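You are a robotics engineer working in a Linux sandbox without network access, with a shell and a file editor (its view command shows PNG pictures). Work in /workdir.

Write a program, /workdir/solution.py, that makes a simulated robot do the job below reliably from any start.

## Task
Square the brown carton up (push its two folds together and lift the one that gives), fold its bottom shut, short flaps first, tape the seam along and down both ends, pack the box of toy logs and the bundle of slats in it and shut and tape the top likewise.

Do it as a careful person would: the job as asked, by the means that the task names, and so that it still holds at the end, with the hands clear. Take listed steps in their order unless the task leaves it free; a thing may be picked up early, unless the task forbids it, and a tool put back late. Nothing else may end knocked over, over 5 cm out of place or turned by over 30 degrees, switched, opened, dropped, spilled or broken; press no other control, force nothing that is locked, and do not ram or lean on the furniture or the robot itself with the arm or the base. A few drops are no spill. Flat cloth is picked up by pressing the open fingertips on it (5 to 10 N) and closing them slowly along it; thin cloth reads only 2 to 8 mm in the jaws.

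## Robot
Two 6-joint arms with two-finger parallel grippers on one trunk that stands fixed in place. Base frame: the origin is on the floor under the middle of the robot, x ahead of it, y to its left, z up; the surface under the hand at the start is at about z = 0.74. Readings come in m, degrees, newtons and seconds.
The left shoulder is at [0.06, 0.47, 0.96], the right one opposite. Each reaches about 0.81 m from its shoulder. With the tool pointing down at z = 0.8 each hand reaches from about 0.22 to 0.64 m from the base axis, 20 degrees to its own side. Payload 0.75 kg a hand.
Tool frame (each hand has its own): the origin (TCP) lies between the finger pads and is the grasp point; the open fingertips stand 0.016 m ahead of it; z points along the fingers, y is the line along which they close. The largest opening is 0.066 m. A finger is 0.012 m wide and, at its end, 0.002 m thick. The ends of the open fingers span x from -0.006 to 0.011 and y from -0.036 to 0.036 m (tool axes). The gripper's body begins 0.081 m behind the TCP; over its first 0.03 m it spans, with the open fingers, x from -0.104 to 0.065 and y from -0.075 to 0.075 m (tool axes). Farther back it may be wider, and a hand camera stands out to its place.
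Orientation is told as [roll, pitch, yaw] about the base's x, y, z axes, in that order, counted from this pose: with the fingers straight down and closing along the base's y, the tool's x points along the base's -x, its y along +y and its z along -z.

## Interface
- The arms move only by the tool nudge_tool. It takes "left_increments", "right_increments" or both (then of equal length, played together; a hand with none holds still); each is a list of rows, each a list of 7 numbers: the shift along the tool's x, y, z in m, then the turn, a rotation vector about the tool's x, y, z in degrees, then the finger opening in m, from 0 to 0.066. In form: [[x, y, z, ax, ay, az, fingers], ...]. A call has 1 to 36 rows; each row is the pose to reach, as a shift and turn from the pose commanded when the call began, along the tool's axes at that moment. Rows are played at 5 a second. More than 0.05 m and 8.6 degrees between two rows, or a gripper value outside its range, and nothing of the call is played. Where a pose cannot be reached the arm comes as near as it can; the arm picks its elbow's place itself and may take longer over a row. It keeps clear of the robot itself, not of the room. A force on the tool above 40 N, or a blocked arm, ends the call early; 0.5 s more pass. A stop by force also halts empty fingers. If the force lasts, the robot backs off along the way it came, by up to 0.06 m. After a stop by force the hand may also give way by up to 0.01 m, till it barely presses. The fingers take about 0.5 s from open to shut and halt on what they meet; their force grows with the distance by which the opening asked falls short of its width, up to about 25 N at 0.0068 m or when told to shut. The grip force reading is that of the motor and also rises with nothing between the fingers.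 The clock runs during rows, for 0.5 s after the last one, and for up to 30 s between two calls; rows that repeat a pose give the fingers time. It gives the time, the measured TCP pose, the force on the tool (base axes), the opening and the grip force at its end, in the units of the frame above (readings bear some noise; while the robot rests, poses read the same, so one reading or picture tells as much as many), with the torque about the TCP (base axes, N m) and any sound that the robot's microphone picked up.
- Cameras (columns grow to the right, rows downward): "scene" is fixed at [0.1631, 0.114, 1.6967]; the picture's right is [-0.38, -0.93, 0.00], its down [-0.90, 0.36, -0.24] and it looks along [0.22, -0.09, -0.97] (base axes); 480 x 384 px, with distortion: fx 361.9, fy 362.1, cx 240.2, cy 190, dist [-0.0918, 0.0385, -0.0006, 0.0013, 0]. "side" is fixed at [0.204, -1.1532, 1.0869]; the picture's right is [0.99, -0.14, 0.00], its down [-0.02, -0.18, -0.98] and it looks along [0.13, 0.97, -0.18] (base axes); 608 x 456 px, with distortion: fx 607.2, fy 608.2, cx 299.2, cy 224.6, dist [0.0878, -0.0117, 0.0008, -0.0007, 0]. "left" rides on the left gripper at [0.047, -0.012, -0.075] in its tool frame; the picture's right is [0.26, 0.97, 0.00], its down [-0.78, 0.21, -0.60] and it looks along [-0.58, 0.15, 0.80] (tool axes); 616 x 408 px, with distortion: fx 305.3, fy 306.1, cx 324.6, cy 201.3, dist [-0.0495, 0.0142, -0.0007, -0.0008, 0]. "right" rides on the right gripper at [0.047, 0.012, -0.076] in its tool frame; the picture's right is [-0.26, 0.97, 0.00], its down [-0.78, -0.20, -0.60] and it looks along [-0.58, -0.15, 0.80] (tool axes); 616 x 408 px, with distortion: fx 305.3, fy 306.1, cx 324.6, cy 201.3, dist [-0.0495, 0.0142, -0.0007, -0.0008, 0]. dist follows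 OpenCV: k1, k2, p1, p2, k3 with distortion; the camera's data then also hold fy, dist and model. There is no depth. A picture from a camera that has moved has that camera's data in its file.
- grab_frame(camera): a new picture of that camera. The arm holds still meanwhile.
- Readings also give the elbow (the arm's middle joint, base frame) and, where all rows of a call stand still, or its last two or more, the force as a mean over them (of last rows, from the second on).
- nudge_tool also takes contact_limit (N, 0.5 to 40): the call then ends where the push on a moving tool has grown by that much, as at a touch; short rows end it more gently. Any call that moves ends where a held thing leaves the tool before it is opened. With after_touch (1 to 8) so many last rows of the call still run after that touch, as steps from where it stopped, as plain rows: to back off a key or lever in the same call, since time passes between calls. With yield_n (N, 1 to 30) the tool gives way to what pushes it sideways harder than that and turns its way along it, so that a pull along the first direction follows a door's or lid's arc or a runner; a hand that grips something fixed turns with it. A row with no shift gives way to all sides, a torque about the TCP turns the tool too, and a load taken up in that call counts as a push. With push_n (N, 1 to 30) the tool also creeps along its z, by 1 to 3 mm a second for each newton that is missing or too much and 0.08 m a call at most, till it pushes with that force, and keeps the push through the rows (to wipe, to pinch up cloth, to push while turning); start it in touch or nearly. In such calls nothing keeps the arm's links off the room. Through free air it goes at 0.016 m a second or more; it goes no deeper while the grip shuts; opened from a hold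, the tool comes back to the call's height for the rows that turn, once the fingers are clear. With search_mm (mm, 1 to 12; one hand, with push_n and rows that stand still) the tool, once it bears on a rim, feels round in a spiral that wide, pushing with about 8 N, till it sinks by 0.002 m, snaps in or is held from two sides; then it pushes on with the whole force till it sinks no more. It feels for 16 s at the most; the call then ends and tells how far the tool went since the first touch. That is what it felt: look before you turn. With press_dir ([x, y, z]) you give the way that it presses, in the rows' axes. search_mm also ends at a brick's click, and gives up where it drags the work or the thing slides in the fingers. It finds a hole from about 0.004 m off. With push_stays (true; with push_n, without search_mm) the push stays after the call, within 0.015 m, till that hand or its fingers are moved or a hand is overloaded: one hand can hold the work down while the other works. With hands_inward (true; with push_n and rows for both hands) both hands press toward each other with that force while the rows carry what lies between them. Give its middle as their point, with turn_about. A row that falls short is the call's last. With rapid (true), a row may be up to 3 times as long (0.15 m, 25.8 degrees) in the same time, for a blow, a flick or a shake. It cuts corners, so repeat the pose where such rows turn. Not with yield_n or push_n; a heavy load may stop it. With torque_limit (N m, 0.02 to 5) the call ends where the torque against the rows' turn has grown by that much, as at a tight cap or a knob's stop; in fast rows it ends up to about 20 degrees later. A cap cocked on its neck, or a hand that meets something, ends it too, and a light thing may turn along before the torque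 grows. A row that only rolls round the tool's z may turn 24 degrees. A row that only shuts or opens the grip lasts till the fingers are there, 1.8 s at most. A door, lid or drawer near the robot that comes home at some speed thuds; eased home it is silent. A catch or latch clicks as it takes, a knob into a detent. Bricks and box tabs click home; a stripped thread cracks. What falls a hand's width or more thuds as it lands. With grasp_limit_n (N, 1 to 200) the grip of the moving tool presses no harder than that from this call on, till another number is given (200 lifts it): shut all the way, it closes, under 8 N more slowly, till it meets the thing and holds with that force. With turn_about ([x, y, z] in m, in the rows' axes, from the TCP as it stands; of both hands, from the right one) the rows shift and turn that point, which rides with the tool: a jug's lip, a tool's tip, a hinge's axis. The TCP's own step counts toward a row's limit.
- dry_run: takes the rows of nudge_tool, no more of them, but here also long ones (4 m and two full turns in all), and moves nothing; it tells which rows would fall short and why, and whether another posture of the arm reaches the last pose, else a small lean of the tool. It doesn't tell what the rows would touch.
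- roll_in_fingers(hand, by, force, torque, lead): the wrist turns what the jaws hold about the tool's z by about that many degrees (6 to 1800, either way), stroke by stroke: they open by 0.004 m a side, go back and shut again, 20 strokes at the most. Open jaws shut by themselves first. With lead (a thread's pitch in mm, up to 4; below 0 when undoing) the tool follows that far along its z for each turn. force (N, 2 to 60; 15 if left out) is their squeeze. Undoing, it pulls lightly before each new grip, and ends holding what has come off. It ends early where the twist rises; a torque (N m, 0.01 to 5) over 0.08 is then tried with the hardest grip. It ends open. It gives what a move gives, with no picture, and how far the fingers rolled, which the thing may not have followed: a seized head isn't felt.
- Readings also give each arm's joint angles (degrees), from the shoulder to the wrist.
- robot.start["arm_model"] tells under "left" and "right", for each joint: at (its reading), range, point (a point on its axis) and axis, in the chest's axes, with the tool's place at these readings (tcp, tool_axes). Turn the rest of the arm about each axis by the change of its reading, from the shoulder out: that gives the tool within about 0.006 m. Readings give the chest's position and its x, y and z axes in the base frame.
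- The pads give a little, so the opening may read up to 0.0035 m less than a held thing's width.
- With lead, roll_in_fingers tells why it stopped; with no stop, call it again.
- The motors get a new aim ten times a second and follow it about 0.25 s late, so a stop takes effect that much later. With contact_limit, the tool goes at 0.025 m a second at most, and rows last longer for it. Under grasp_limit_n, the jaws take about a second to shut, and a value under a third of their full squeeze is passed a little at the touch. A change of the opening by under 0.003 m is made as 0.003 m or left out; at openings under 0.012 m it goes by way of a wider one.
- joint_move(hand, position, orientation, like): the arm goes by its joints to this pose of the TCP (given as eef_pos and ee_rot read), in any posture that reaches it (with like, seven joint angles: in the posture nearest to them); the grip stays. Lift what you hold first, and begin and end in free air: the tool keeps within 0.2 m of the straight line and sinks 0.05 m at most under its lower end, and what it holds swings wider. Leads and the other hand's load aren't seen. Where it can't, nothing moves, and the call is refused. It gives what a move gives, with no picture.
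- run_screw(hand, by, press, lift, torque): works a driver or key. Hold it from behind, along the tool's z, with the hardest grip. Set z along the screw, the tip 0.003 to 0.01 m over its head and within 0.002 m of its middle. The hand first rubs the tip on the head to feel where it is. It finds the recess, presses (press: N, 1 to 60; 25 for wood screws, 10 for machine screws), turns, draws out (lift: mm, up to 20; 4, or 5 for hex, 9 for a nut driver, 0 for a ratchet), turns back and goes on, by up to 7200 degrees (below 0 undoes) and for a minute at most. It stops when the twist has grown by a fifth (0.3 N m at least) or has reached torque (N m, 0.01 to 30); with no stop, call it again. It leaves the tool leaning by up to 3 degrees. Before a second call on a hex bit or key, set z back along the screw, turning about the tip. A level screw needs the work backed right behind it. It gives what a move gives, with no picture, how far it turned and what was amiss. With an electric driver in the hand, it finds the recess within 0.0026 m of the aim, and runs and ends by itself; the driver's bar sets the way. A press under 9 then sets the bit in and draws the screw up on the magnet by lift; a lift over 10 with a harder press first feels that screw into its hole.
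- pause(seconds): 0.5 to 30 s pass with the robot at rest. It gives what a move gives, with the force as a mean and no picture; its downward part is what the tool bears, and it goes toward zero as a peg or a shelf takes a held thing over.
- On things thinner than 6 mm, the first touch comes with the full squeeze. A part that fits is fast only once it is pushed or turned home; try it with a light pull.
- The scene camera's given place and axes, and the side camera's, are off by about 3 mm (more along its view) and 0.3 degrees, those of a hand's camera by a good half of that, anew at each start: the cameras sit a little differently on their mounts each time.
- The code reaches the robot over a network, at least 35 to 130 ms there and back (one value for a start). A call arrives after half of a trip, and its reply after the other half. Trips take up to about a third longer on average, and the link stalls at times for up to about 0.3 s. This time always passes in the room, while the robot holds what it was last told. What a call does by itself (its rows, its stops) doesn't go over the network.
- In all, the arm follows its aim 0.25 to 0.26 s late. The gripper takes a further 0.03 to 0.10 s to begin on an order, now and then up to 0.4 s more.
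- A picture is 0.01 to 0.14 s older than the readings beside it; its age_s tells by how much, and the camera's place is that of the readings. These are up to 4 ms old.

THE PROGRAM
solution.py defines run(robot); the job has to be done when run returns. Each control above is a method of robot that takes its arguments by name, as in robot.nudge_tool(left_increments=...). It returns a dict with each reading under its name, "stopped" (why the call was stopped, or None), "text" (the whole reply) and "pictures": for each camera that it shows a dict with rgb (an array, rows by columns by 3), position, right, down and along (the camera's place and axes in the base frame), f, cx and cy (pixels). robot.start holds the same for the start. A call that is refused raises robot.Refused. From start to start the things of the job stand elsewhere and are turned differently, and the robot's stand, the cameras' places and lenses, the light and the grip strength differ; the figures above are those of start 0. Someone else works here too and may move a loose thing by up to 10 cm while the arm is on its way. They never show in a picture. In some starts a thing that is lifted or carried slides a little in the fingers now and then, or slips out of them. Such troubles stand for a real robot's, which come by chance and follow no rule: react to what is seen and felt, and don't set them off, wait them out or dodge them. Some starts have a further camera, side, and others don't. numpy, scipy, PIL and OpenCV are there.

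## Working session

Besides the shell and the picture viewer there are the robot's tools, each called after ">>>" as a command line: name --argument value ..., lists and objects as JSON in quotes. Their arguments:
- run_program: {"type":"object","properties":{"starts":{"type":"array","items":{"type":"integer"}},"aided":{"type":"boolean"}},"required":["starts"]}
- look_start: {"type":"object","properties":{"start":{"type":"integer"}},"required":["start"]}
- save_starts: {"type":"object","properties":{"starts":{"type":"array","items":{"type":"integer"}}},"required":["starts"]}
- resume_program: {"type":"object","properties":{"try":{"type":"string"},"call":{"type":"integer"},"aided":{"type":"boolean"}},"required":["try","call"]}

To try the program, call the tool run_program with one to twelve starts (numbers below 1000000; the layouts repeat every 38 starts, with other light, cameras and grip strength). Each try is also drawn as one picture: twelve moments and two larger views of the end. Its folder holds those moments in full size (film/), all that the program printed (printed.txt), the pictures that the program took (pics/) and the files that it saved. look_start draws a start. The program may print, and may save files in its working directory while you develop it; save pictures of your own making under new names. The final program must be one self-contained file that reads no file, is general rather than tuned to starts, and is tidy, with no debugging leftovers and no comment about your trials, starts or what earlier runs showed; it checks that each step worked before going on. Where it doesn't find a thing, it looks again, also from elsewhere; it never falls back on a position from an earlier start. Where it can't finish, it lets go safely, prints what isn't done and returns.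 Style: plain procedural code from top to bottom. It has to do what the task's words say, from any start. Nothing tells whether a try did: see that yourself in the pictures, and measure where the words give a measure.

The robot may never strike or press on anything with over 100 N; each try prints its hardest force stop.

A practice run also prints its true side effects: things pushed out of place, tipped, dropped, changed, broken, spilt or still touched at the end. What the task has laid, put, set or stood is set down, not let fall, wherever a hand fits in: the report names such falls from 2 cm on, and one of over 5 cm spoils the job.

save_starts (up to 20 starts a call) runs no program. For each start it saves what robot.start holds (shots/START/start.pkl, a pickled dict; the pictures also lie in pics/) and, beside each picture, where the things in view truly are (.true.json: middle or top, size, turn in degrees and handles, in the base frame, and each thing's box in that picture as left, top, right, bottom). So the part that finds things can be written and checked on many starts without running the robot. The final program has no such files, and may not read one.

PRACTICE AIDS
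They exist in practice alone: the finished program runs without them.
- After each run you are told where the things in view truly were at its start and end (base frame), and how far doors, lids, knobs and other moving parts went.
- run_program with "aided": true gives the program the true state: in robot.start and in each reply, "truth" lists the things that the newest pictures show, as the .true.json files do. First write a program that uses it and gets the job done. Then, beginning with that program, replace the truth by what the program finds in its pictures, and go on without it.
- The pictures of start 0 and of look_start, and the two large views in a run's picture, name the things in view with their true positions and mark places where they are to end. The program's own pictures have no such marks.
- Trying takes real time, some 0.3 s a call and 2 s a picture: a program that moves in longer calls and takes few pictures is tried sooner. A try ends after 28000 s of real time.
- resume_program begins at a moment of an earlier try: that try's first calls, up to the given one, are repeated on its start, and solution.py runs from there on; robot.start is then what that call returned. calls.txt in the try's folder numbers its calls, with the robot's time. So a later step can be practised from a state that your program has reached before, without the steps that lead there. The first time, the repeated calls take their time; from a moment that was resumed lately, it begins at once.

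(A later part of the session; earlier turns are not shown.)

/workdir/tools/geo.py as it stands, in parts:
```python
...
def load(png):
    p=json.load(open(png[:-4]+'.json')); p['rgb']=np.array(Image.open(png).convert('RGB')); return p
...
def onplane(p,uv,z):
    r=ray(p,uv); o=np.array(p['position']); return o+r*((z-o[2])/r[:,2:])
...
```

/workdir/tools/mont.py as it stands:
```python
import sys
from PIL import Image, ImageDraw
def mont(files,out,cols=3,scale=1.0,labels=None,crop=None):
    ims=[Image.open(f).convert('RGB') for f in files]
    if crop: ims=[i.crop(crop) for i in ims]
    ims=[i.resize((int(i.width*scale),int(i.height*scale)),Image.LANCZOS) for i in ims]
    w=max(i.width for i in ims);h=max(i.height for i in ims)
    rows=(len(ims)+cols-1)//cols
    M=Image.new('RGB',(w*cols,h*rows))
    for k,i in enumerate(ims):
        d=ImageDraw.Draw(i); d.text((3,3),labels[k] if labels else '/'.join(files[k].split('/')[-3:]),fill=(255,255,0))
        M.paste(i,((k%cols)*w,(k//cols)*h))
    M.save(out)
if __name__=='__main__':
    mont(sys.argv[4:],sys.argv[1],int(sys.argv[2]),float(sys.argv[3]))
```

View /workdir/v/a.png

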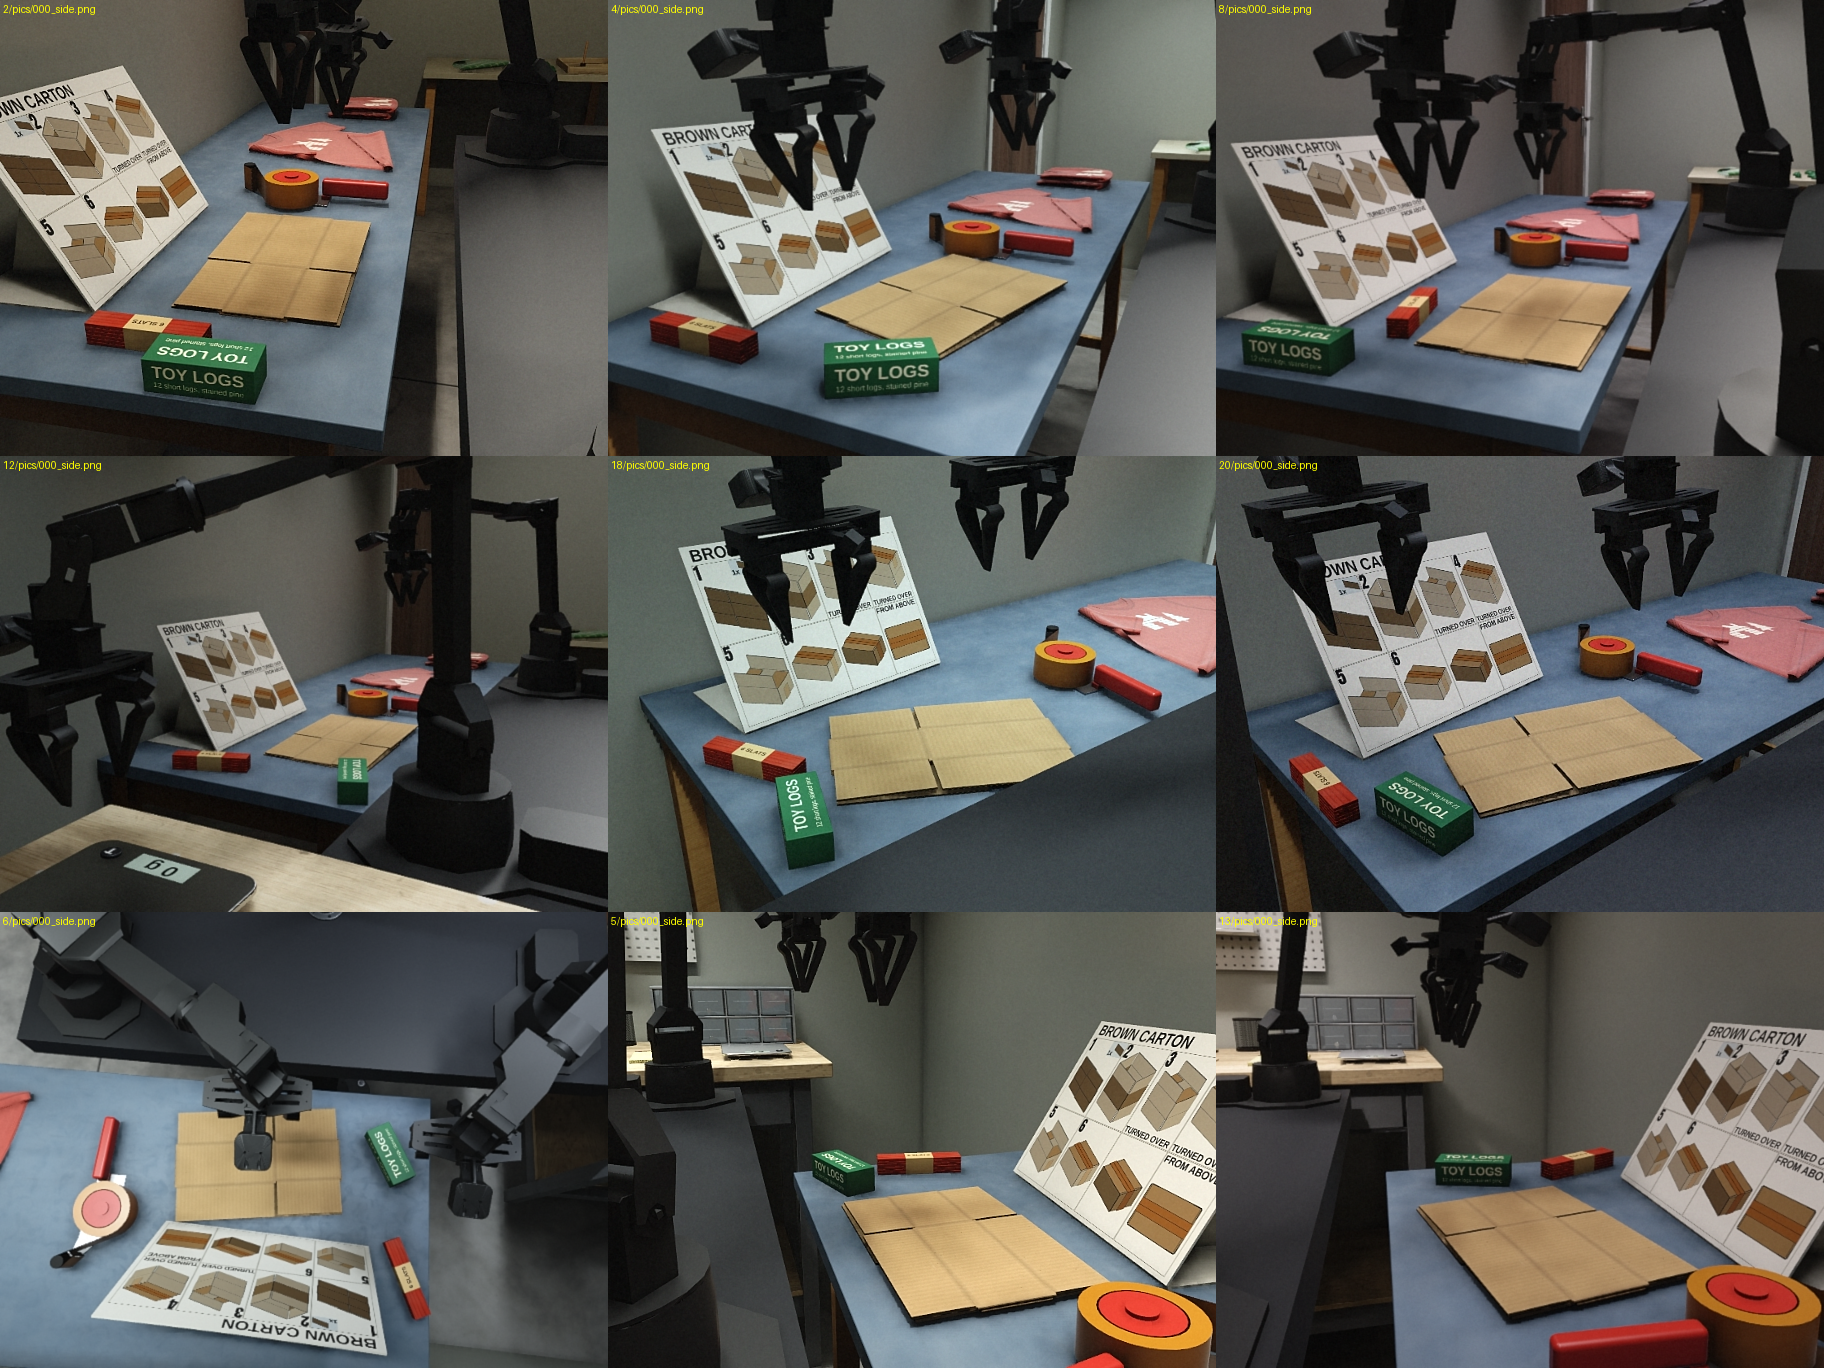

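```bash
cd /workdir; pip list 2>/dev/null | head -30; mkdir -p src exp; cat > src/core.py <<'E'
import numpy as np
import cv2
from scipy.spatial.transform import Rotation as Rot

HANDS = ("left", "right")
UP = np.array([0.0, 0.0, 1.0])
TOOL_DOWN = np.diag([-1.0, 1.0, -1.0])
OPEN = 0.066
S = {}


def unit(v):
    return np.asarray(v, float) / np.linalg.norm(v)


def turn(axis, degrees):
    return Rot.from_rotvec(unit(axis) * np.radians(degrees)).as_matrix()


def level(heading):
    return np.array([np.cos(np.radians(heading)), np.sin(np.radians(heading)), 0.0])


def aim(heading, dip, roll=0.0):
    """Tool axes with the fingers pointing along heading, dip degrees below the horizon."""
    return turn(UP, heading) @ turn([0, 1, 0], dip - 90) @ TOOL_DOWN @ turn(UP, roll)


def note(reply):
    for h in HANDS:
        if h + "_eef_pos" in reply:
            rot = Rot.from_euler("xyz", reply[h + "_ee_rot"], degrees=True).as_matrix() @ TOOL_DOWN
            S["at"][h] = (np.array(reply[h + "_eef_pos"]), rot)
            S["force"][h] = np.array(reply[h + "_ft_force"])
            S["width"][h] = reply[h + "_gripper_width"]
            S["joints"][h] = np.array(reply[h + "_joint angles"])
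    return reply


def begin(robot):
    S.update(robot=robot, at={}, force={}, width={}, joints={})
    note(robot.start)
    S["cmd"] = dict(S["at"])
    S["grip"] = {h: OPEN for h in HANDS}


def between(a, b, t):
    swing = Rot.from_matrix(a[1].T @ b[1]).as_rotvec()
    return a[0] + (b[0] - a[0]) * t, a[1] @ Rot.from_rotvec(swing * t).as_matrix(), a[2] + (b[2] - a[2]) * t


def gap(a, b):
    return np.linalg.norm(b[0] - a[0]), np.degrees(Rot.from_matrix(a[1].T @ b[1]).magnitude())


def move(left=None, right=None, step=0.03, swing=7.0, **options):
    """Takes one or both hands through lists of (position, axes[, opening]) poses."""
    paths = {h: ([p] if isinstance(p, tuple) else list(p)) for h, p in zip(HANDS, (left, right)) if p is not None}
    last = {h: (*S["cmd"][h], S["grip"][h]) for h in paths}
    rows = []
    for k in range(max(map(len, paths.values()))):
        goal = {}
        for h, path in paths.items():
            w = path[min(k, len(path) - 1)]
            goal[h] = (last[h][0] if w[0] is None else np.asarray(w[0], float),
                       last[h][1] if w[1] is None else w[1], w[2] if len(w) > 2 else last[h][2])
        n = max(int(max(d / step, a / swing) - 1e-6) + 1 for d, a in (gap(last[h], goal[h]) for h in paths))
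        rows += [{h: between(last[h], goal[h], (i + 1) / n) for h in paths} for i in range(n)]
        last = goal
    for k in range(0, len(rows), 36):
        part = rows[k:k + 36]
        args = {}
        for h in paths:
            p0, r0 = S["cmd"][h]
            args[h + "_increments"] = [
                [float(v) for v in (*(r0.T @ (w[h][0] - p0)), *Rot.from_matrix(r0.T @ w[h][1]).as_rotvec(degrees=True),
                                    np.clip(w[h][2], 0, OPEN))] for w in part]
            S["cmd"][h] = part[-1][h][:2]
            S["grip"][h] = part[-1][h][2]
        reply = note(S["robot"].nudge_tool(**args, **options))
        if reply["stopped"]:
            for h in paths:
                S["cmd"][h] = S["at"][h]
            break
    return reply


def settle(left=None, right=None, tolerance=0.002, tries=3):
    """Corrects the command until the readings show the hands at the given poses."""
    goals = {h: g for h, g in zip(HANDS, (left, right)) if g is not None}
    for _ in range(tries):
        fix = {}
        for h, g in goals.items():
            d, a = gap(S["at"][h], g)
            if d > tolerance or a > 1.5:
                fix[h] = (S["cmd"][h][0] + 0.9 * (g[0] - S["at"][h][0]), g[1] @ S["at"][h][1].T @ S["cmd"][h][1])
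        if not fix:
            break
        move(**fix)


def look(camera):
    return S["robot"].grab_frame(camera=camera)["pictures"][camera]


E
cat > src/dev.py <<'E'
import pickle as _pk, base64 as _b64, copy as _copy, traceback as _tb
np.set_printoptions(precision=4, suppress=True, linewidth=200)
_LOG = []
TRUTH = {}
VERB = [True]
class _Proxy:
    def __init__(s, robot, n0):
        s._r = robot; s._n = n0; s.start = robot.start; s.Refused = robot.Refused
        s._truth(robot.start)
    def _truth(s, r):
        if 'truth' in r:
            TRUTH['_new'] = [t['name'] for t in r['truth']]
            for t in r['truth']: TRUTH[t['name']] = t
    def _snap(s):
        if _LOG: _LOG[-1]['S'] = _copy.deepcopy({k: v for k, v in S.items() if k != 'robot'})
    def __getattr__(s, name):
        def f(**kw):
            s._snap()
            s._n += 1
            r = getattr(s._r, name)(**kw)
            s._truth(r)
            _LOG.append(dict(n=s._n, name=name, kw=kw, cmd=_copy.deepcopy(S.get('cmd')), reply={k: v for k, v in r.items() if k not in ('pictures',)}))
            if VERB[0] and 'time_s' in r:
                o = f"#{s._n} t{r['time_s']} {name[:5]}"
                for h in HANDS:
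                    if h + '_increments' in kw or kw.get('hand') == h or name == 'pause':
                        p = np.array(r[h + '_eef_pos'])
                        o += f" | {h[0]} {np.round(p*1000).astype(int)} e{np.round((p-S['cmd'][h][0])*1000).astype(int)} F{np.round(r[h+'_ft_force']).astype(int)} w{r[h+'_gripper_width']*1000:.1f}"
                known = ('time_s', 'left_', 'right_', 'chest', 'left joints', 'right joints')
                ex = [l for l in r['text'].split('\n') if not l.startswith(known)]
                print(o, *ex)
            return r
        return f
def tr(tag=''):
    o = tag + ' '
    sh = {'front': 'F', 'back': 'B', 'left': 'L', 'right': 'R', 'bottom': 'b', 'top': 't', 'wall': 'w', 'flap': ''}
    for n in sorted(TRUTH.get('_new', []), key=lambda n: n.split()[-2:][::-1]):
        t = TRUTH[n]
        if 'now' in t and n.startswith('brown'): o += ''.join(sh[w] for w in n.split()[2:]) + f"={t['now']:.0f} "
    for n in ('brown carton', 'red tape gun'):
        if n in TRUTH.get('_new', []):
            t = TRUTH[n]; o += f"| {n[-6:]} {t['centre']} y{t['yaw']} t{t['tilt']} "
    print(o)
def snap(*cams):
    for c in cams or ('side',):
        look(c); print('  pic', S['robot']._n, c, end=' ')
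    tr()
def run(robot):
    px = _Proxy(robot, _RESUME[0] if _RESUME else 0)
    try:
        if _RESUME:
            S.update(_pk.loads(_b64.b64decode(_RESUME[1]))); S['robot'] = px
        else:
            begin(px)
        experiment()
    except Exception:
        print(_tb.format_exc())
    finally:
        px._snap()
        _pk.dump(_LOG, open('log.pkl', 'wb'))
E
cat > tools/build.py <<'E'
import sys,pickle,base64,glob,os
# build.py exp.py [try call]
src=''.join(open(f).read() for f in open('src/parts').read().split())
res='None'
if len(sys.argv)>2:
    d=glob.glob(f'runs/{int(sys.argv[2]):03d}_*')[0] if sys.argv[2].isdigit() else 'runs/'+sys.argv[2]
    L=pickle.load(open(d+'/log.pkl','rb'))
    n=int(sys.argv[3]) if len(sys.argv)>3 else L[-1]['n']
    e=[x for x in L if x['n']==n][0]
    res=repr((n,base64.b64encode(pickle.dumps(e['S'])).decode()))
    print('resume',os.path.basename(d),n)
open('solution.py','w').write(src+f'_RESUME={res}\n'+open('src/dev.py').read()+open(sys.argv[1]).read())
compile(open('solution.py').read(),'solution.py','exec')
E
echo src/core.py > src/parts
cat > tools/kin.py <<'E'
import numpy as np
from scipy.spatial.transform import Rotation as Rot
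L1=np.hypot(0.3,0.06);A1=np.degrees(np.arctan2(0.06,0.3));L2=0.3;L3=0.2
def rx(a): return Rot.from_euler('x',a,degrees=True).as_matrix()
def ry(a): return Rot.from_euler('y',a,degrees=True).as_matrix()
def rz(a): return Rot.from_euler('z',a,degrees=True).as_matrix()
T=np.array([[0,0,1.],[0,1,0],[-1,0,0]])  # tool axes in the wrist frame
def fk(h,q,full=False):
    s=-1 if h=='left' else 1
    q=[q[0],q[1],q[3],q[4],q[5],q[6]] if len(q)==7 else q
    sh=np.array([0.06,-0.47*s,0.96]); R=rz(s*q[0])
    el=sh+R@ry(q[1]+A1)@[0,0,L1]
    Rf=R@ry(q[1]+q[2]-90); wr=el+Rf@[L2,0,0]
    Rw=Rf@rx(s*q[3])@ry(q[4])@rx(s*q[5])
    p=wr+Rw@[L3,0,0]
    return (p,Rw@T,el,wr) if full else (p,Rw@T)
def ik(h,p,R):
    s=-1 if h=='left' else 1
    w=np.array(p)-L3*R[:,2]-[0.06,-0.47*s,0.96]
    hd=np.degrees(np.arctan2(w[1],w[0])); r=np.hypot(w[0],w[1]); d=np.hypot(r,w[2])
    if d>L1+L2: return []
    a=np.degrees(np.arccos((L1**2+d*d-L2**2)/(2*L1*d))); b=np.degrees(np.arccos((L1**2+L2**2-d*d)/(2*L1*L2)))
    q1=90-np.degrees(np.arctan2(w[2],r))-a-A1; q2=180-b+A1
    M=(rz(hd)@ry(q1+q2-90)).T@R@T.T
    e=Rot.from_matrix(M).as_euler('XYX',degrees=True)
    wrap=lambda x:(x+180)%360-180
    return [np.array([s*hd,q1,q2,s*e[0],e[1],s*e[2]]),np.array([s*hd,q1,q2,s*wrap(e[0]+180),-e[1],s*wrap(e[2]+180)])]
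if __name__=='__main__':
    R0=np.diag([-1.,1,-1])
    for h,q,p,e in [('left',[48.8,54.5,0.0,13.5,-5.9,107.0,47.0],[0.4529,0.0509,0.9997],[0,-7.5,.2]),('right',[12.1,45.2,0.0,60.2,18.4,84.7,58.4],[0.5475,-0.3012,0.8626],[0.4,20.6,-49.6])]:
        P,R=fk(h,q); print(P-p,Rot.from_matrix(R@R0).as_euler('xyz',degrees=True)-e, ik(h,P,R))
E
python3 tools/kin.py
python3 - <<'E'
import sys; sys.path.insert(0,'tools')
from geo import *
# deck edge
p=load('shots/0/pics/000_side.png'); q=load('shots/0/pics/000_scene.png')
for z in (0.80,0.82,0.833,0.85):
    print(z,onplane(p,[[478/2.5,958/2.5],[517/2.5,503/2.5]],z), onplane(q,[[540/3,890/3],[1430/3,525/3]],z))
E
```

```text
[ 1.67185579e-04 -4.95825908e-05 -2.53635003e-04] [ 0.01200438  0.02330245 -0.02789876] [array([ 48.8,  54.5,  13.5,  -5.9, 107. ,  47. ]), array([  48.8,   54.5,   13.5,  174.1, -107. , -133. ])]
[-4.35699552e-05 -1.02125000e-05 -5.35916559e-04] [-0.01933792  0.09965717  0.02301359] [array([12.1, 45.2, 60.2, 18.4, 84.7, 58.4]), array([  12.1,   45.2,   60.2, -161.6,  -84.7, -121.6])]
0.8 [[ 0.17288689 -0.52379859  0.8       ]
 [ 0.1724187   0.86812056  0.8       ]] [[ 0.17956529  0.2635654   0.8       ]
 [ 0.17145752 -0.56896173  0.8       ]]
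0.82 [[ 0.17505581 -0.56767461  0.82      ]
 [ 0.17462026  0.72721289  0.82      ]] [[ 0.17919805  0.26022949  0.82      ]
 [ 0.17127111 -0.55372895  0.82      ]]
0.833 [[ 0.1764656  -0.59619401  0.833     ]
 [ 0.17605127  0.6356229   0.833     ]] [[ 0.17895934  0.25806115  0.833     ]
 [ 0.17114995 -0.54382765  0.833     ]]
0.85 [[ 0.17830918 -0.63348863  0.85      ]
 [ 0.17792259  0.51585138  0.85      ]] [[ 0.17864719  0.25522563  0.85      ]
 [ 0.1709915  -0.53087978  0.85      ]]
```

```bash
cd /workdir; cat > exp/e1.py <<'E'
def tip(p,R): return (np.array(p)-0.016*R[:,2],R)
def experiment():
    RL=aim(-90,60);RR=aim(90,55)
    move(left=tip([0.437,0.125,0.86],RL),right=tip([0.437,-0.28,0.86],RR))
    gl,gr=tip([0.437,0.115,0.765],RL),tip([0.437,-0.275,0.765],RR)
    move(left=gl,right=gr); settle(left=gl,right=gr)
    snap('side','left','right')
    for k in range(8):
        move(left=(S['cmd']['left'][0]-[0,0,0.005],RL),right=(S['cmd']['right'][0]-[0,0,0.005],RR))
    snap('side','left','right')
    for k in range(3):
        move(left=(S['cmd']['left'][0]+[0,0,0.005],RL),right=(S['cmd']['right'][0]+[0,0,0.005],RR))
    for k in range(7):
        move(left=(S['cmd']['left'][0]-[0,0.005,0],RL),right=(S['cmd']['right'][0]+[0,0.005,0],RR))
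        tr()
    snap('side','left','right')
E
python3 tools/build.py exp/e1.py
```

```text
(no output)
```

>>> run_program --starts '[2]' --aided true

```text
start 2: the program ran to its end; ended at 22 s after 32 calls; force stops 1, the hardest at 40 N; side effects: none; picture: runs/004_start2/film.png
truly, at the start (base frame, m): brown carton middle [0.437, -0.01, 0.742], turned -90.0 degrees; box of toy logs middle [0.446, 0.238, 0.761], turned 2.0 degrees; brown carton inside top [0.397, -0.01, 0.813], turned -90.0 degrees; bundle of slats middle [0.542, 0.18, 0.755], turned 0.0 degrees; brown carton front bottom flap middle [0.356, -0.01, 0.742], turned to 0.0 degrees (shut 90.0, open 0.0); brown carton left bottom flap middle [0.36, 0.025, 0.748], turned to 0.0 degrees (shut 90.0, open 0.0); brown carton back bottom flap middle [0.356, -0.15, 0.751], turned to 0.0 degrees (shut 90.0, open 0.0); brown carton left wall middle [0.437, 0.025, 0.748], turned to 2.0 degrees (shut 90.0, open 0.0); brown carton back wall middle [0.437, -0.15, 0.751], turned to 178.0 degrees (shut 90.0, open 0.0); brown carton left top flap middle [0.514, 0.025, 0.748], turned to 0.0 degrees (shut 90.0, open 0.0); brown carton front top flap middle [0.518, -0.01, 0.742], turned to 0.0 degrees (shut 90.0, open 0.0); brown carton back top flap middle [0.518, -0.15, 0.751], turned to 0.0 degrees (shut 90.0, open 0.0); red tape gun middle [0.456, -0.364, 0.769], turned 0.0 degrees; carton leaflet middle [0.741, -0.08, 0.873], turned -90.0 degrees
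truly, at the end (base frame, m): brown carton middle [0.434, -0.001, 0.742], turned -89.0 degrees; box of toy logs middle [0.446, 0.238, 0.761], turned 2.0 degrees; brown carton inside top [0.394, -0.002, 0.813], turned -89.0 degrees; bundle of slats middle [0.542, 0.18, 0.755], turned 0.0 degrees; brown carton left wall middle [0.433, 0.035, 0.748], turned to 2.0 degrees (shut 90.0, open 0.0); brown carton right wall middle [0.438, -0.176, 0.744], turned to 2.0 degrees (shut 90.0, open 0.0); brown carton left top flap middle [0.51, 0.037, 0.748], turned to 0.0 degrees (shut 90.0, open 0.0); brown carton right bottom flap middle [0.361, -0.178, 0.744], turned to -0.0 degrees (shut 90.0, open 0.0); brown carton left bottom flap middle [0.355, 0.033, 0.748], turned to 0.0 degrees (shut 90.0, open 0.0); brown carton back wall middle [0.437, -0.14, 0.751], turned to 178.0 degrees (shut 90.0, open 0.0); brown carton right top flap middle [0.516, -0.174, 0.744], turned to -0.0 degrees (shut 90.0, open 0.0); brown carton front top flap middle [0.515, 0.002, 0.742], turned to 0.0 degrees (shut 90.0, open 0.0); brown carton back bottom flap middle [0.356, -0.143, 0.751], turned to 0.0 degrees (shut 90.0, open 0.0); brown carton front bottom flap middle [0.352, -0.003, 0.742], turned to 0.0 degrees (shut 90.0, open 0.0); red tape gun middle [0.459, -0.376, 0.769], turned 2.0 degrees; brown carton back top flap middle [0.519, -0.138, 0.751], turned to 0.0 degrees (shut 90.0, open 0.0)
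truly, parts that move: brown carton front bottom flap turns from 90 (shut) to 0 (open) degrees: 0 at the start, 0 to 0 on the way, 0 at the end; brown carton left bottom flap turns from 90 (shut) to 0 (open) degrees: 0 at the start, 0 to 0 on the way, 0 at the end; brown carton back bottom flap turns from 90 (shut) to 0 (open) degrees: 0 at the start, 0 to 0 on the way, 0 at the end; brown carton left wall turns from 90 (shut) to 0 (open) degrees: 2 at the start, 2 to 2 on the way, 2 at the end; brown carton back wall turns from 90 (shut) to 0 (open) degrees: 178 at the start, 178 to 178 on the way, 178 at the end; brown carton left top flap turns from 90 (shut) to 0 (open) degrees: 0 at the start, 0 to 0 on the way, 0 at the end; brown carton front top flap turns from 90 (shut) to 0 (open) degrees: 0 at the start, 0 to 0 on the way, 0 at the end; brown carton back top flap turns from 90 (shut) to 0 (open) degrees: 0 at the start, 0 to 0 on the way, 0 at the end
1  0 -5] F[ 3 -2 -2] w66.1 | r [ 442 -279  771] e[-2  1 -3] F[0 2 1] w66.1 stops so far: 1, the hardest at 40 N
#22 t16.7 nudge | l [437 123 760] e[-2  2 -9] F[ 2 -2 -4] w66.1 | r [ 441 -279  773] e[-2  1 -7] F[ 5  2 -4] w66.1 stops so far: 1, the hardest at 40 N
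#23 t17.5 nudge | l [436 121 761] e[-3  5 -9] F[-5  3 -2] w66.1 | r [ 440 -276  772] e[-4 -2 -7] F[ 2  0 -3] w66.1 stops so far: 1, the hardest at 40 N
 Rb=-0 Lb=0 Bb=0 Fb=0 Lt=0 Rt=-0 Bt=0 Ft=0 Bw=178 Lw=2 Rw=2 | carton [0.437, -0.01, 0.742] y-90.0 t0 | pe gun [0.459, -0.373, 0.772] y2.0 t7 
#24 t18.3 nudge | l [438 116 764] e[-2  4 -5] F[-5  4  0] w66.1 | r [ 438 -272  773] e[-5 -3 -7] F[-2 -1 -1] w66.1 stops so far: 1, the hardest at 40 N
 Rb=-0 Lb=0 Bb=0 Fb=0 Lt=0 Rt=-0 Bt=0 Ft=0 Bw=178 Lw=2 Rw=2 | carton [0.437, -0.01, 0.742] y-90.0 t0 | pe gun [0.459, -0.374, 0.771] y2.0 t4 
#25 t19.1 nudge | l [439 109 768] e[-1  3 -1] F[-6  4  1] w66.1 | r [ 437 -267  773] e[-7 -2 -6] F[-4 -1 -2] w66.1 stops so far: 1, the hardest at 40 N
 Rb=-0 Lb=0 Bb=0 Fb=0 Lt=0 Rt=-0 Ft=0 Bt=0 Bw=178 Lw=2 Rw=2 | carton [0.437, -0.01, 0.742] y-90.0 t0 | pe gun [0.459, -0.376, 0.769] y2.0 t0 
#26 t19.9 nudge | l [439 105 771] e[0 3 2] F[-7  6  1] w66.1 | r [ 438 -263  774] e[-6 -3 -5] F[-4 -2 -1] w66.1 stops so far: 1, the hardest at 40 N
 Rb=-0 Lb=0 Bb=0 Fb=0 Lt=0 Rt=-0 Ft=0 Bt=0 Bw=178 Lw=2 Rw=2 | carton [0.436, -0.007, 0.742] y-90.0 t0 | pe gun [0.459, -0.376, 0.769] y2.0 t0 
#27 t20.6 nudge | l [440  99 774] e[1 2 5] F[-8  6  2] w66.1 | r [ 438 -257  775] e[-5 -2 -4] F[-4 -3  0] w66.1 stops so far: 1, the hardest at 40 N
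 Rb=-0 Lb=0 Bb=0 Fb=0 Lt=0 Rt=-0 Ft=0 Bt=0 Bw=178 Lw=2 Rw=2 | carton [0.435, -0.004, 0.742] y-89.0 t0 | pe gun [0.459, -0.376, 0.769] y2.0 t0 
#28 t21.4 nudge | l [440  94 774] e[1 3 4] F[-9  6  2] w66.1 | r [ 439 -253  776] e[-5 -3 -3] F[-5 -3  1] w66.1 stops so far: 1, the hardest at 40 N
 Rb=-0 Lb=0 Bb=0 Fb=0 Lt=0 Rt=-0 Ft=0 Bt=0 Bw=178 Lw=2 Rw=2 | carton [0.434, -0.002, 0.742] y-89.0 t0 | pe gun [0.459, -0.376, 0.769] y2.0 t0 
#29 t22.2 nudge | l [441  88 774] e[1 2 5] F[-8  6  3] w66.1 | r [ 438 -247  778] e[-5 -2 -2] F[-6 -2  0] w66.1 stops so far: 1, the hardest at 40 N
 Rb=-0 Lb=0 Bb=0 Fb=0 Lt=0 Rt=-0 Ft=0 Bt=0 Bw=178 Lw=2 Rw=2 | carton [0.434, -0.001, 0.742] y-89.0 t0 | pe gun [0.459, -0.376, 0.769] y2.0 t0 
  pic 30 side   pic 31 left   pic 32 right  Rb=-0 Lb=0 Bb=0 Fb=0 Lt=0 Rt=-0 Ft=0 Bt=0 Bw=178 Lw=2 Rw=2 | carton [0.434, -0.001, 0.742] y-89.0 t0 | pe gun [0.459, -0.376, 0.769] y2.0 t0
```

```bash
cd /workdir; P=runs/004_start2/pics; ls $P | grep png | tr '\n' ' '; head -22 runs/004_start2/printed.txt | cut -c1-260; python3 tools/mont.py v/a.png 3 1 $(ls $P/0[0-9][1-9]_*.png $P/0[1-9]0_*.png | sort)
```

```text
000_left.png 000_right.png 000_scene.png 000_side.png 007_side.png 008_left.png 009_right.png 019_side.png 020_left.png 021_right.png 034_side.png 035_left.png 036_right.png #1 t3.4 nudge | l [432 134 877] e[-5  1  3] F[-8  6  0] w66.1 | r [ 433 -288  878] e[-4  1  5] F[-9 -1  1] w66.1
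#2 t4.8 nudge | l [436 122 785] e[-1 -1  6] F[-4  3  4] w66.1 | r [ 442 -282  787] e[5 2 9] F[ 2 -1  3] w66.1
#3 t5.5 nudge | l [436 122 778] e[-1 -1  5] F[-4  2  4] w66.1 | r [ 440 -280  783] e[ 8  6 13] F[3 2 6] w66.1
#4 t6.4 nudge | r [ 436 -282  777] e[ 6  8 11] F[4 3 8] w66.1
#5 t7.2 nudge | r [ 436 -283  777] e[ 5  9 10] F[3 5 6] w66.1
  pic 6 side   pic 7 left   pic 8 right  Rb=-0 Lb=0 Bb=0 Fb=0 Lt=0 Rt=-0 Ft=0 Bt=0 Bw=178 Lw=2 Rw=2 | carton [0.437, -0.01, 0.742] y-90.0 t0 | pe gun [0.455, -0.371, 0.772] y3.0 t9 
#9 t8.4 nudge | l [436 122 773] e[-1 -2  5] F[-4  2  3] w66.1 | r [ 437 -283  775] e[ 6  9 13] F[ 4  4 10] w66.1
#10 t9.1 nudge | l [435 122 767] e[-2 -1  4] F[-7  4  3] w66.1 | r [ 438 -282  773] e[ 7 10 16] F[-4  3 16] w66.1
#11 t9.9 nudge | l [436 122 763] e[-2 -2  5] F[-4  3  4] w66.1 | r [ 438 -281  771] e[ 7 11 20] F[-5  3 18] w65.9
#12 t10.7 nudge | l [436 122 760] e[-2 -1  7] F[-7  6  8] w65.5 | r [ 438 -280  770] e[ 7 11 23] F[-10   2  25] w65.5
#13 t11.7 nudge | l [437 122 760] e[ 0 -1 11] F[-13  10  15] w64.8 | r [ 440 -280  770] e[ 9 12 28] F[-13  -1  31] w64.6
#14 t12.5 nudge | l [439 122 759] e[ 1 -2 16] F[-15  13  21] w64.3 | r [ 441 -280  769] e[11 12 32] F[-16  -2  35] w64.6
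#15 t13.3 nudge | l [439 121 759] e[ 2 -2 21] F[-1  1  6] w65.2 | r [ 444 -280  769] e[13 12 38] F[0 0 5] w65.7 stops so far: 1, the hardest at 40 N stopped in row 1 (right hand): the force on the tool passed its limit at 40 N (the readings are from after the 
#16 t14.2 nudge | l [439 121 759] e[0 0 5] F[-4  3  7] w65.9 | r [ 444 -278  771] e[0 2 6] F[-9 -2 10] w65.3 stops so far: 1, the hardest at 40 N
  pic 17 side   pic 18 left   pic 19 right  Rb=-0 Lb=0 Bb=0 Fb=0 Rt=-0 Lt=0 Bt=0 Ft=0 Bw=178 Lw=2 Rw=2 | carton [0.437, -0.01, 0.742] y-90.0 t0 | pe gun [0.459, -0.371, 0.772] y1.0 t9 
#20 t15.2 nudge | l [439 121 760] e[-1  0  0] F[-1  0  3] w66.1 | r [ 443 -278  771] e[0 2 2] F[-5  2  7] w65.9 stops so far: 1, the hardest at 40 N
#21 t16.0 nudge | l [438 122 760] e[-1  0 -5] F[ 3 -2 -2] w66.1 | r [ 442 -279  771] e[-2  1 -3] F[0 2 1] w66.1 stops so far: 1, the hardest at 40 N
#22 t16.7 nudge | l [437 123 760] e[-2  2 -9] F[ 2 -2 -4] w66.1 | r [ 441 -279  773] e[-2  1 -7] F[ 5  2 -4] w66.1 stops so far: 1, the hardest at 40 N
#23 t17.5 nudge | l [436 121 761] e[-3  5 -9] F[-5  3 -2] w66.1 | r [ 440 -276  772] e[-4 -2 -7] F[ 2  0 -3] w66.1 stops so far: 1, the hardest at 40 N
 Rb=-0 Lb=0 Bb=0 Fb=0 Lt=0 Rt=-0 Bt=0 Ft=0 Bw=178 Lw=2 Rw=2 | carton [0.437, -0.01, 0.742] y-90.0 t0 | pe gun [0.459, -0.373, 0.772] y2.0 t7 
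#24 t18.3 nudge | l [438 116 764] e[-2  4 -5] F[-5  4  0] w66.1 | r [ 438 -272  773] e[-5 -3 -7] F[-2 -1 -1] w66.1 stops so far: 1, the hardest at 40 N
 Rb=-0 Lb=0 Bb=0 Fb=0 Lt=0 Rt=-0 Bt=0 Ft=0 Bw=178 Lw=2 Rw=2 | carton [0.437, -0.01, 0.742] y-90.0 t0 | pe gun [0.459, -0.374, 0.771] y2.0 t4 
```

View /workdir/v/a.png

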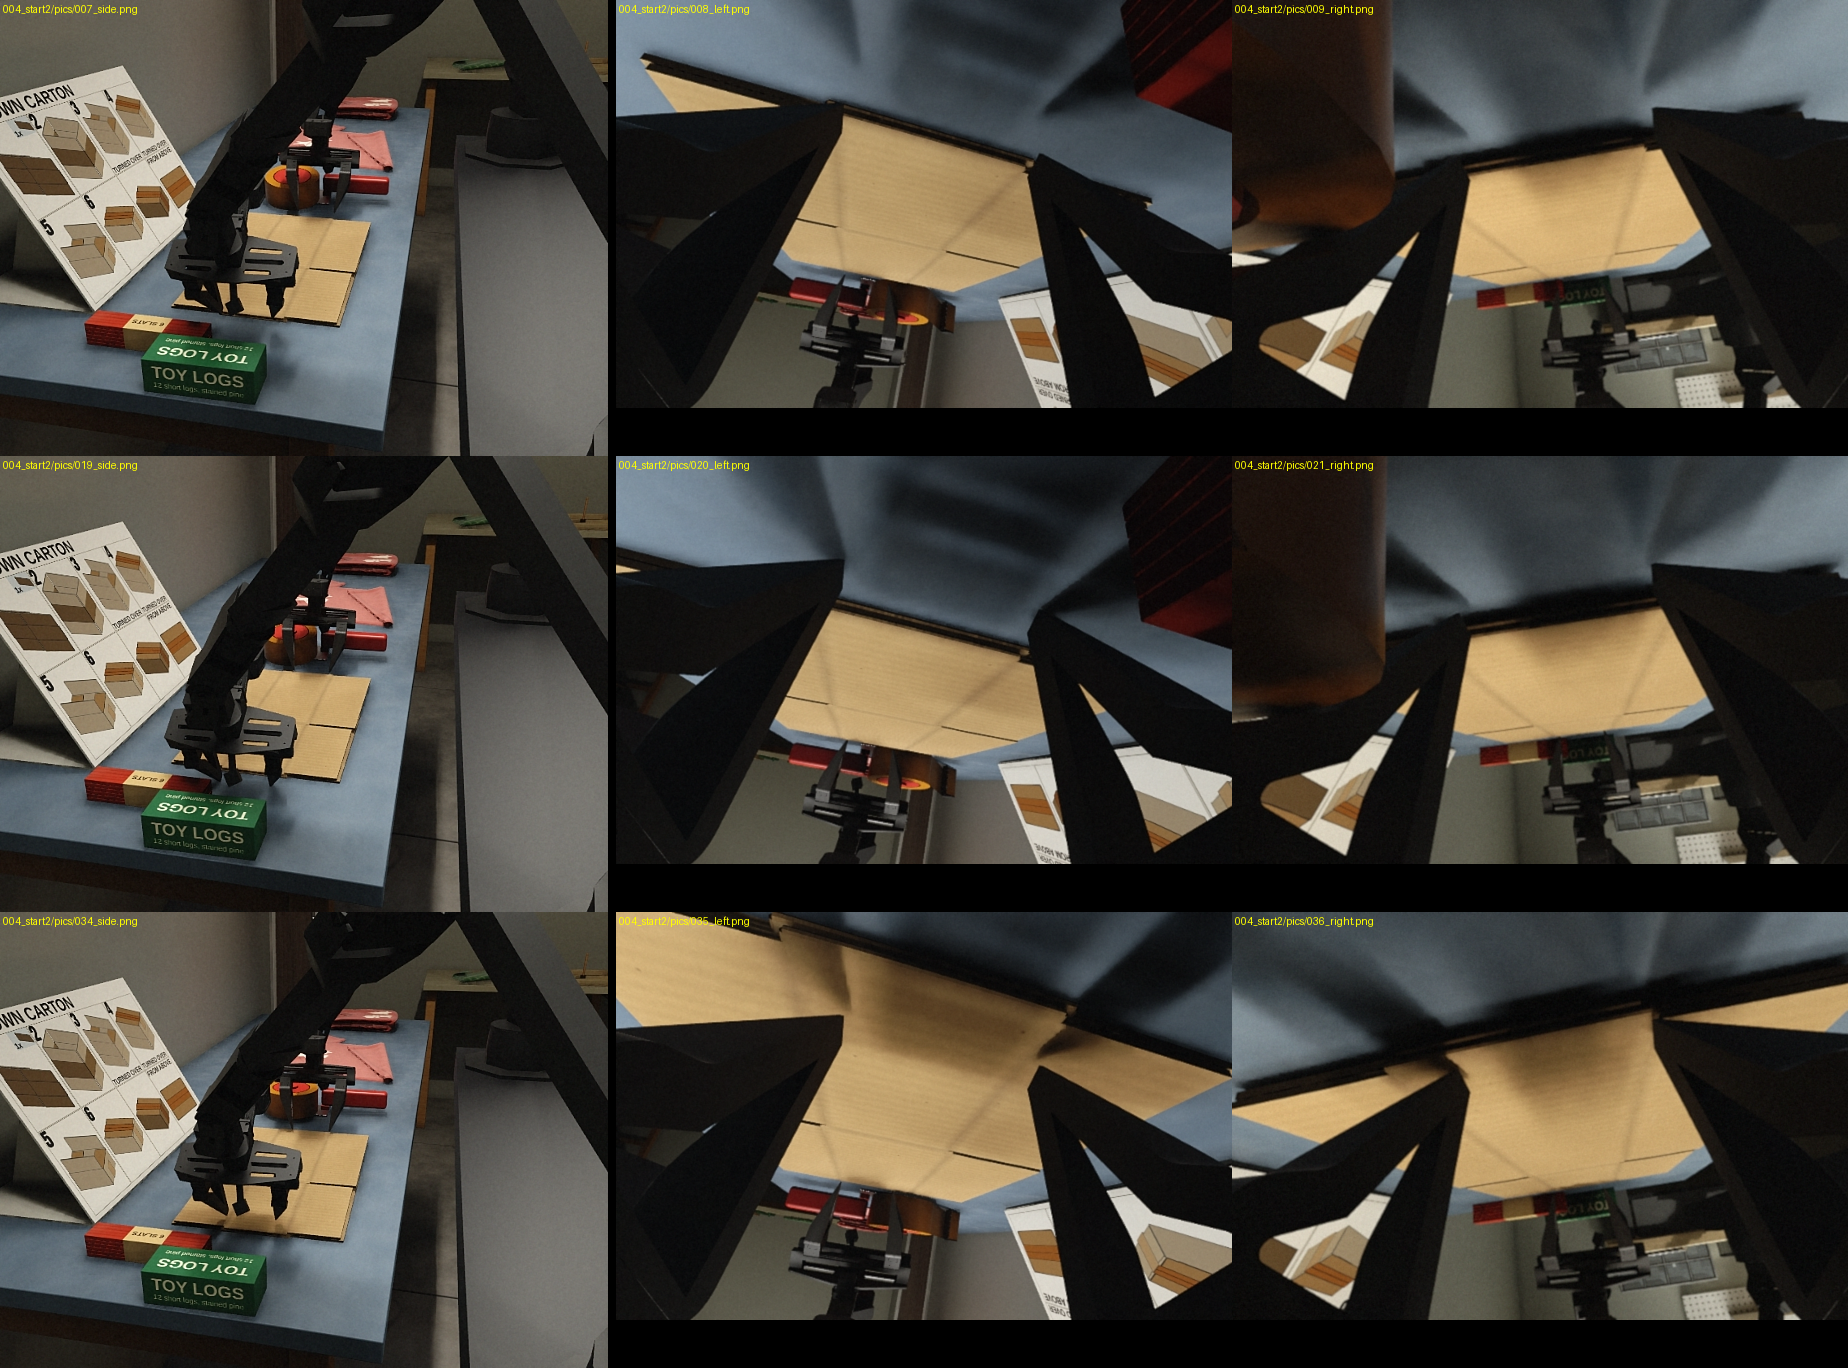

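```bash
cd /workdir; python3 - <<'E'
s=open('src/dev.py').read()
s=s.replace("_LOG = []\n","_LOG = []\n_OUT = open('log.txt', 'w')\ndef print(*a, end='\\n'):\n    _OUT.write(' '.join(map(str, a)) + end); _OUT.flush()\n")
s=s.replace("'left joints', 'right joints')","'left joints', 'right joints', 'stops so far')")
s=s.replace("""        look(c); print('  pic', S['robot']._n, c, end=' ')""","""        look(c); print('  pic', S['robot']._n, c, end=' ')""")
s=s.replace("            s._truth(r)\n","""            s._truth(r)
            for c, pc in r.get('pictures', {}).items():
                cv2.imwrite(f'p{s._n:04d}_{c}.png', pc['rgb'][..., ::-1])
                _js.dump({k: (np.asarray(v).tolist()) for k, v in pc.items() if k != 'rgb'}, open(f'p{s._n:04d}_{c}.json', 'w'))
""")
s=s.replace("import pickle as _pk,","import json as _js, pickle as _pk,")
open('src/dev.py','w').write(s)
E
cat > tools/show.py <<'E'
import sys,glob,os
sys.path.insert(0,os.path.dirname(__file__))
from mont import mont
# show.py run [cols scale] [first last] [cam]
d=glob.glob(f'runs/{int(sys.argv[1]):03d}_*')[0]
cols=int(sys.argv[2]) if len(sys.argv)>2 else 3; sc=float(sys.argv[3]) if len(sys.argv)>3 else 0.8
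a,b=(int(sys.argv[4]),int(sys.argv[5])) if len(sys.argv)>5 else (0,99999)
cam=sys.argv[6] if len(sys.argv)>6 else '*'
fs=[f for f in sorted(glob.glob(d+f'/p[0-9]*_{cam}.png')) if a<=int(os.path.basename(f)[1:5])<=b]
crop=tuple(map(int,sys.argv[7].split(','))) if len(sys.argv)>7 else None
mont(fs,'v/a.png',cols,sc,[os.path.basename(f)[1:-4] for f in fs],crop)
E
cat > exp/e1.py <<'E'
def tip(p,R): return (np.array(p)-0.016*R[:,2],R)
def experiment():
    RL=aim(-90,65);RR=aim(90,78)
    move(left=tip([0.437,0.125,0.86],RL),right=tip([0.437,-0.275,0.86],RR))
    gl,gr=tip([0.437,0.115,0.760],RL),tip([0.437,-0.272,0.760],RR)
    move(left=gl,right=gr); settle(left=gl,right=gr)
    for h in HANDS:
        r=move(**{h:(S['cmd'][h][0]-[0,0,0.03],None)},step=0.002,contact_limit=4)
    for k in range(9):
        move(left=(S['cmd']['left'][0]-[0,0.003,0.0005],RL),right=(S['cmd']['right'][0]+[0,0.004,-0.0005],RR))
    snap('side','left','right')
E
python3 tools/build.py exp/e1.py
```

```text
(no output)
```

>>> run_program --starts '[2]' --aided true

```text
start 2: the program ran to its end; ended at 17 s after 17 calls; force stops 0; side effects: order carton back is still touched; order carton left is still touched; picture: runs/005_start2/film.png
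truly, at the start (base frame, m): brown carton middle [0.437, -0.01, 0.742], turned -90.0 degrees; box of toy logs middle [0.446, 0.238, 0.761], turned 2.0 degrees; brown carton inside top [0.397, -0.01, 0.813], turned -90.0 degrees; bundle of slats middle [0.542, 0.18, 0.755], turned 0.0 degrees; brown carton front bottom flap middle [0.356, -0.01, 0.742], turned to 0.0 degrees (shut 90.0, open 0.0); brown carton left bottom flap middle [0.36, 0.025, 0.748], turned to 0.0 degrees (shut 90.0, open 0.0); brown carton back bottom flap middle [0.356, -0.15, 0.751], turned to 0.0 degrees (shut 90.0, open 0.0); brown carton left wall middle [0.437, 0.025, 0.748], turned to 2.0 degrees (shut 90.0, open 0.0); brown carton back wall middle [0.437, -0.15, 0.751], turned to 178.0 degrees (shut 90.0, open 0.0); brown carton left top flap middle [0.514, 0.025, 0.748], turned to 0.0 degrees (shut 90.0, open 0.0); brown carton front top flap middle [0.518, -0.01, 0.742], turned to 0.0 degrees (shut 90.0, open 0.0); brown carton back top flap middle [0.518, -0.15, 0.751], turned to 0.0 degrees (shut 90.0, open 0.0); red tape gun middle [0.456, -0.364, 0.769], turned 0.0 degrees; carton leaflet middle [0.741, -0.08, 0.873], turned -90.0 degrees
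truly, at the end (base frame, m): brown carton middle [0.439, -0.013, 0.742], turned -91.0 degrees; box of toy logs middle [0.446, 0.238, 0.761], turned 2.0 degrees; brown carton inside top [0.399, -0.012, 0.813], turned -91.0 degrees; bundle of slats middle [0.542, 0.18, 0.755], turned 0.0 degrees; brown carton right wall middle [0.437, -0.188, 0.744], turned to 2.0 degrees (shut 90.0, open 0.0); brown carton left wall middle [0.439, 0.022, 0.748], turned to 2.0 degrees (shut 90.0, open 0.0); brown carton back wall middle [0.437, -0.153, 0.75], turned to 178.0 degrees (shut 90.0, open 0.0); brown carton right bottom flap middle [0.36, -0.187, 0.744], turned to -0.0 degrees (shut 90.0, open 0.0); brown carton right top flap middle [0.515, -0.189, 0.744], turned to -0.0 degrees (shut 90.0, open 0.0); brown carton left top flap middle [0.517, 0.022, 0.748], turned to 0.0 degrees (shut 90.0, open 0.0); brown carton left bottom flap middle [0.362, 0.023, 0.748], turned to 0.0 degrees (shut 90.0, open 0.0); brown carton back bottom flap middle [0.356, -0.152, 0.75], turned to 0.0 degrees (shut 90.0, open 0.0); brown carton back top flap middle [0.519, -0.153, 0.751], turned to 0.0 degrees (shut 90.0, open 0.0); red tape gun middle [0.456, -0.364, 0.769], turned 0.0 degrees; brown carton front top flap middle [0.52, -0.014, 0.742], turned to 0.0 degrees (shut 90.0, open 0.0); brown carton front bottom flap middle [0.357, -0.012, 0.742], turned to 0.1 degrees (shut 90.0, open 0.0)
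truly, parts that move: brown carton front bottom flap turns from 90 (shut) to 0 (open) degrees: 0 at the start, 0 to 0.1 on the way, 0.1 at the end; brown carton left bottom flap turns from 90 (shut) to 0 (open) degrees: 0 at the start, 0 to 0 on the way, 0 at the end; brown carton back bottom flap turns from 90 (shut) to 0 (open) degrees: 0 at the start, 0 to 0 on the way, 0 at the end; brown carton left wall turns from 90 (shut) to 0 (open) degrees: 2 at the start, 2 to 2 on the way, 2 at the end; brown carton back wall turns from 90 (shut) to 0 (open) degrees: 178 at the start, 178 to 178 on the way, 178 at the end; brown carton left top flap turns from 90 (shut) to 0 (open) degrees: 0 at the start, 0 to 0 on the way, 0 at the end; brown carton front top flap turns from 90 (shut) to 0 (open) degrees: 0 at the start, 0 to 0 on the way, 0 at the end; brown carton back top flap turns from 90 (shut) to 0 (open) degrees: 0 at the start, 0 to 0 on the way, 0 at the end
```

```bash
cd /workdir; cat runs/005*/log.txt | cut -c1-330; python3 tools/show.py 5
```

```text
#1 t3.4 nudge | l [433 133 877] e[-4  1  3] F[-8  6  0] w66.1 | r [ 438 -276  885] e[ 1  2 10] F[2 1 4] w66.1
#2 t4.8 nudge | l [439 119 783] e[ 2 -2  8] F[0 0 2] w66.1 | r [ 442 -272  786] e[ 5  3 10] F[3 0 3] w66.1
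#3 t5.5 nudge | l [437 120 774] e[ 2 -3  7] F[ 0 -1  4] w66.1 | r [ 438 -274  776] e[5 4 9] F[2 0 4] w66.1
#4 t7.9 nudge | l [437 121 760] e[ 1 -3 22] F[0 1 2] w65.5 stopped in row 9 (left hand): the force on the tool changed by as much as was asked; the commanded pose now lies on the row's line, as far along as the tool got
#5 t9.7 nudge | r [ 437 -274  771] e[ 4  4 34] F[ 2  0 -2] w66.1 stopped in row 6 (right hand): the force on the tool changed by as much as was asked; the commanded pose now lies on the row's line, as far along as the tool got
#6 t10.4 nudge | l [437 121 760] e[0 3 1] F[-5  4  5] w65.9 | r [ 436 -272  772] e[-2 -2  1] F[-6 -3 -1] w66.1
#7 t11.2 nudge | l [436 117 761] e[-1  2  2] F[-6  6  2] w66.1 | r [ 436 -268  773] e[-1 -2  3] F[-8 -2  1] w66.1
#8 t12.0 nudge | l [436 114 762] e[0 2 4] F[-8  6  3] w66.1 | r [ 436 -264  774] e[-1 -2  5] F[-8 -4  2] w66.1
#9 t12.7 nudge | l [437 110 763] e[1 2 5] F[-7  7  4] w66.1 | r [ 436 -261  773] e[-1 -3  4] F[-8 -4  3] w66.1
#10 t13.5 nudge | l [438 107 762] e[1 1 5] F[-8  6  3] w66.1 | r [ 437 -256  773] e[ 0 -2  5] F[-8 -3  3] w66.1
#11 t14.3 nudge | l [437 105 762] e[1 2 5] F[-8  7  3] w66.1 | r [ 437 -253  773] e[-1 -3  5] F[-9 -5  3] w66.1
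#12 t15.1 nudge | l [438 102 762] e[2 2 6] F[-8  8  4] w66.1 | r [ 437 -249  773] e[-1 -3  6] F[-8 -5  3] w66.1
#13 t15.8 nudge | l [439 101 762] e[2 4 6] F[-9  9  5] w66.1 | r [ 438 -245  773] e[ 0 -3  6] F[-9 -5  3] w66.1
#14 t16.6 nudge | l [441 100 762] e[4 6 7] F[-9 11  5] w66.1 | r [ 438 -242  773] e[ 1 -4  7] F[-9 -7  6] w66.1
  pic 15 side   pic 16 left   pic 17 right  Rb=-0 Lb=0 Bb=0 Fb=0 Rt=-0 Lt=0 Bt=0 Ft=0 Bw=178 Lw=2 Rw=2 | carton [0.439, -0.013, 0.742] y-91.0 t0 | pe gun [0.456, -0.364, 0.769] y0.0 t0 
```

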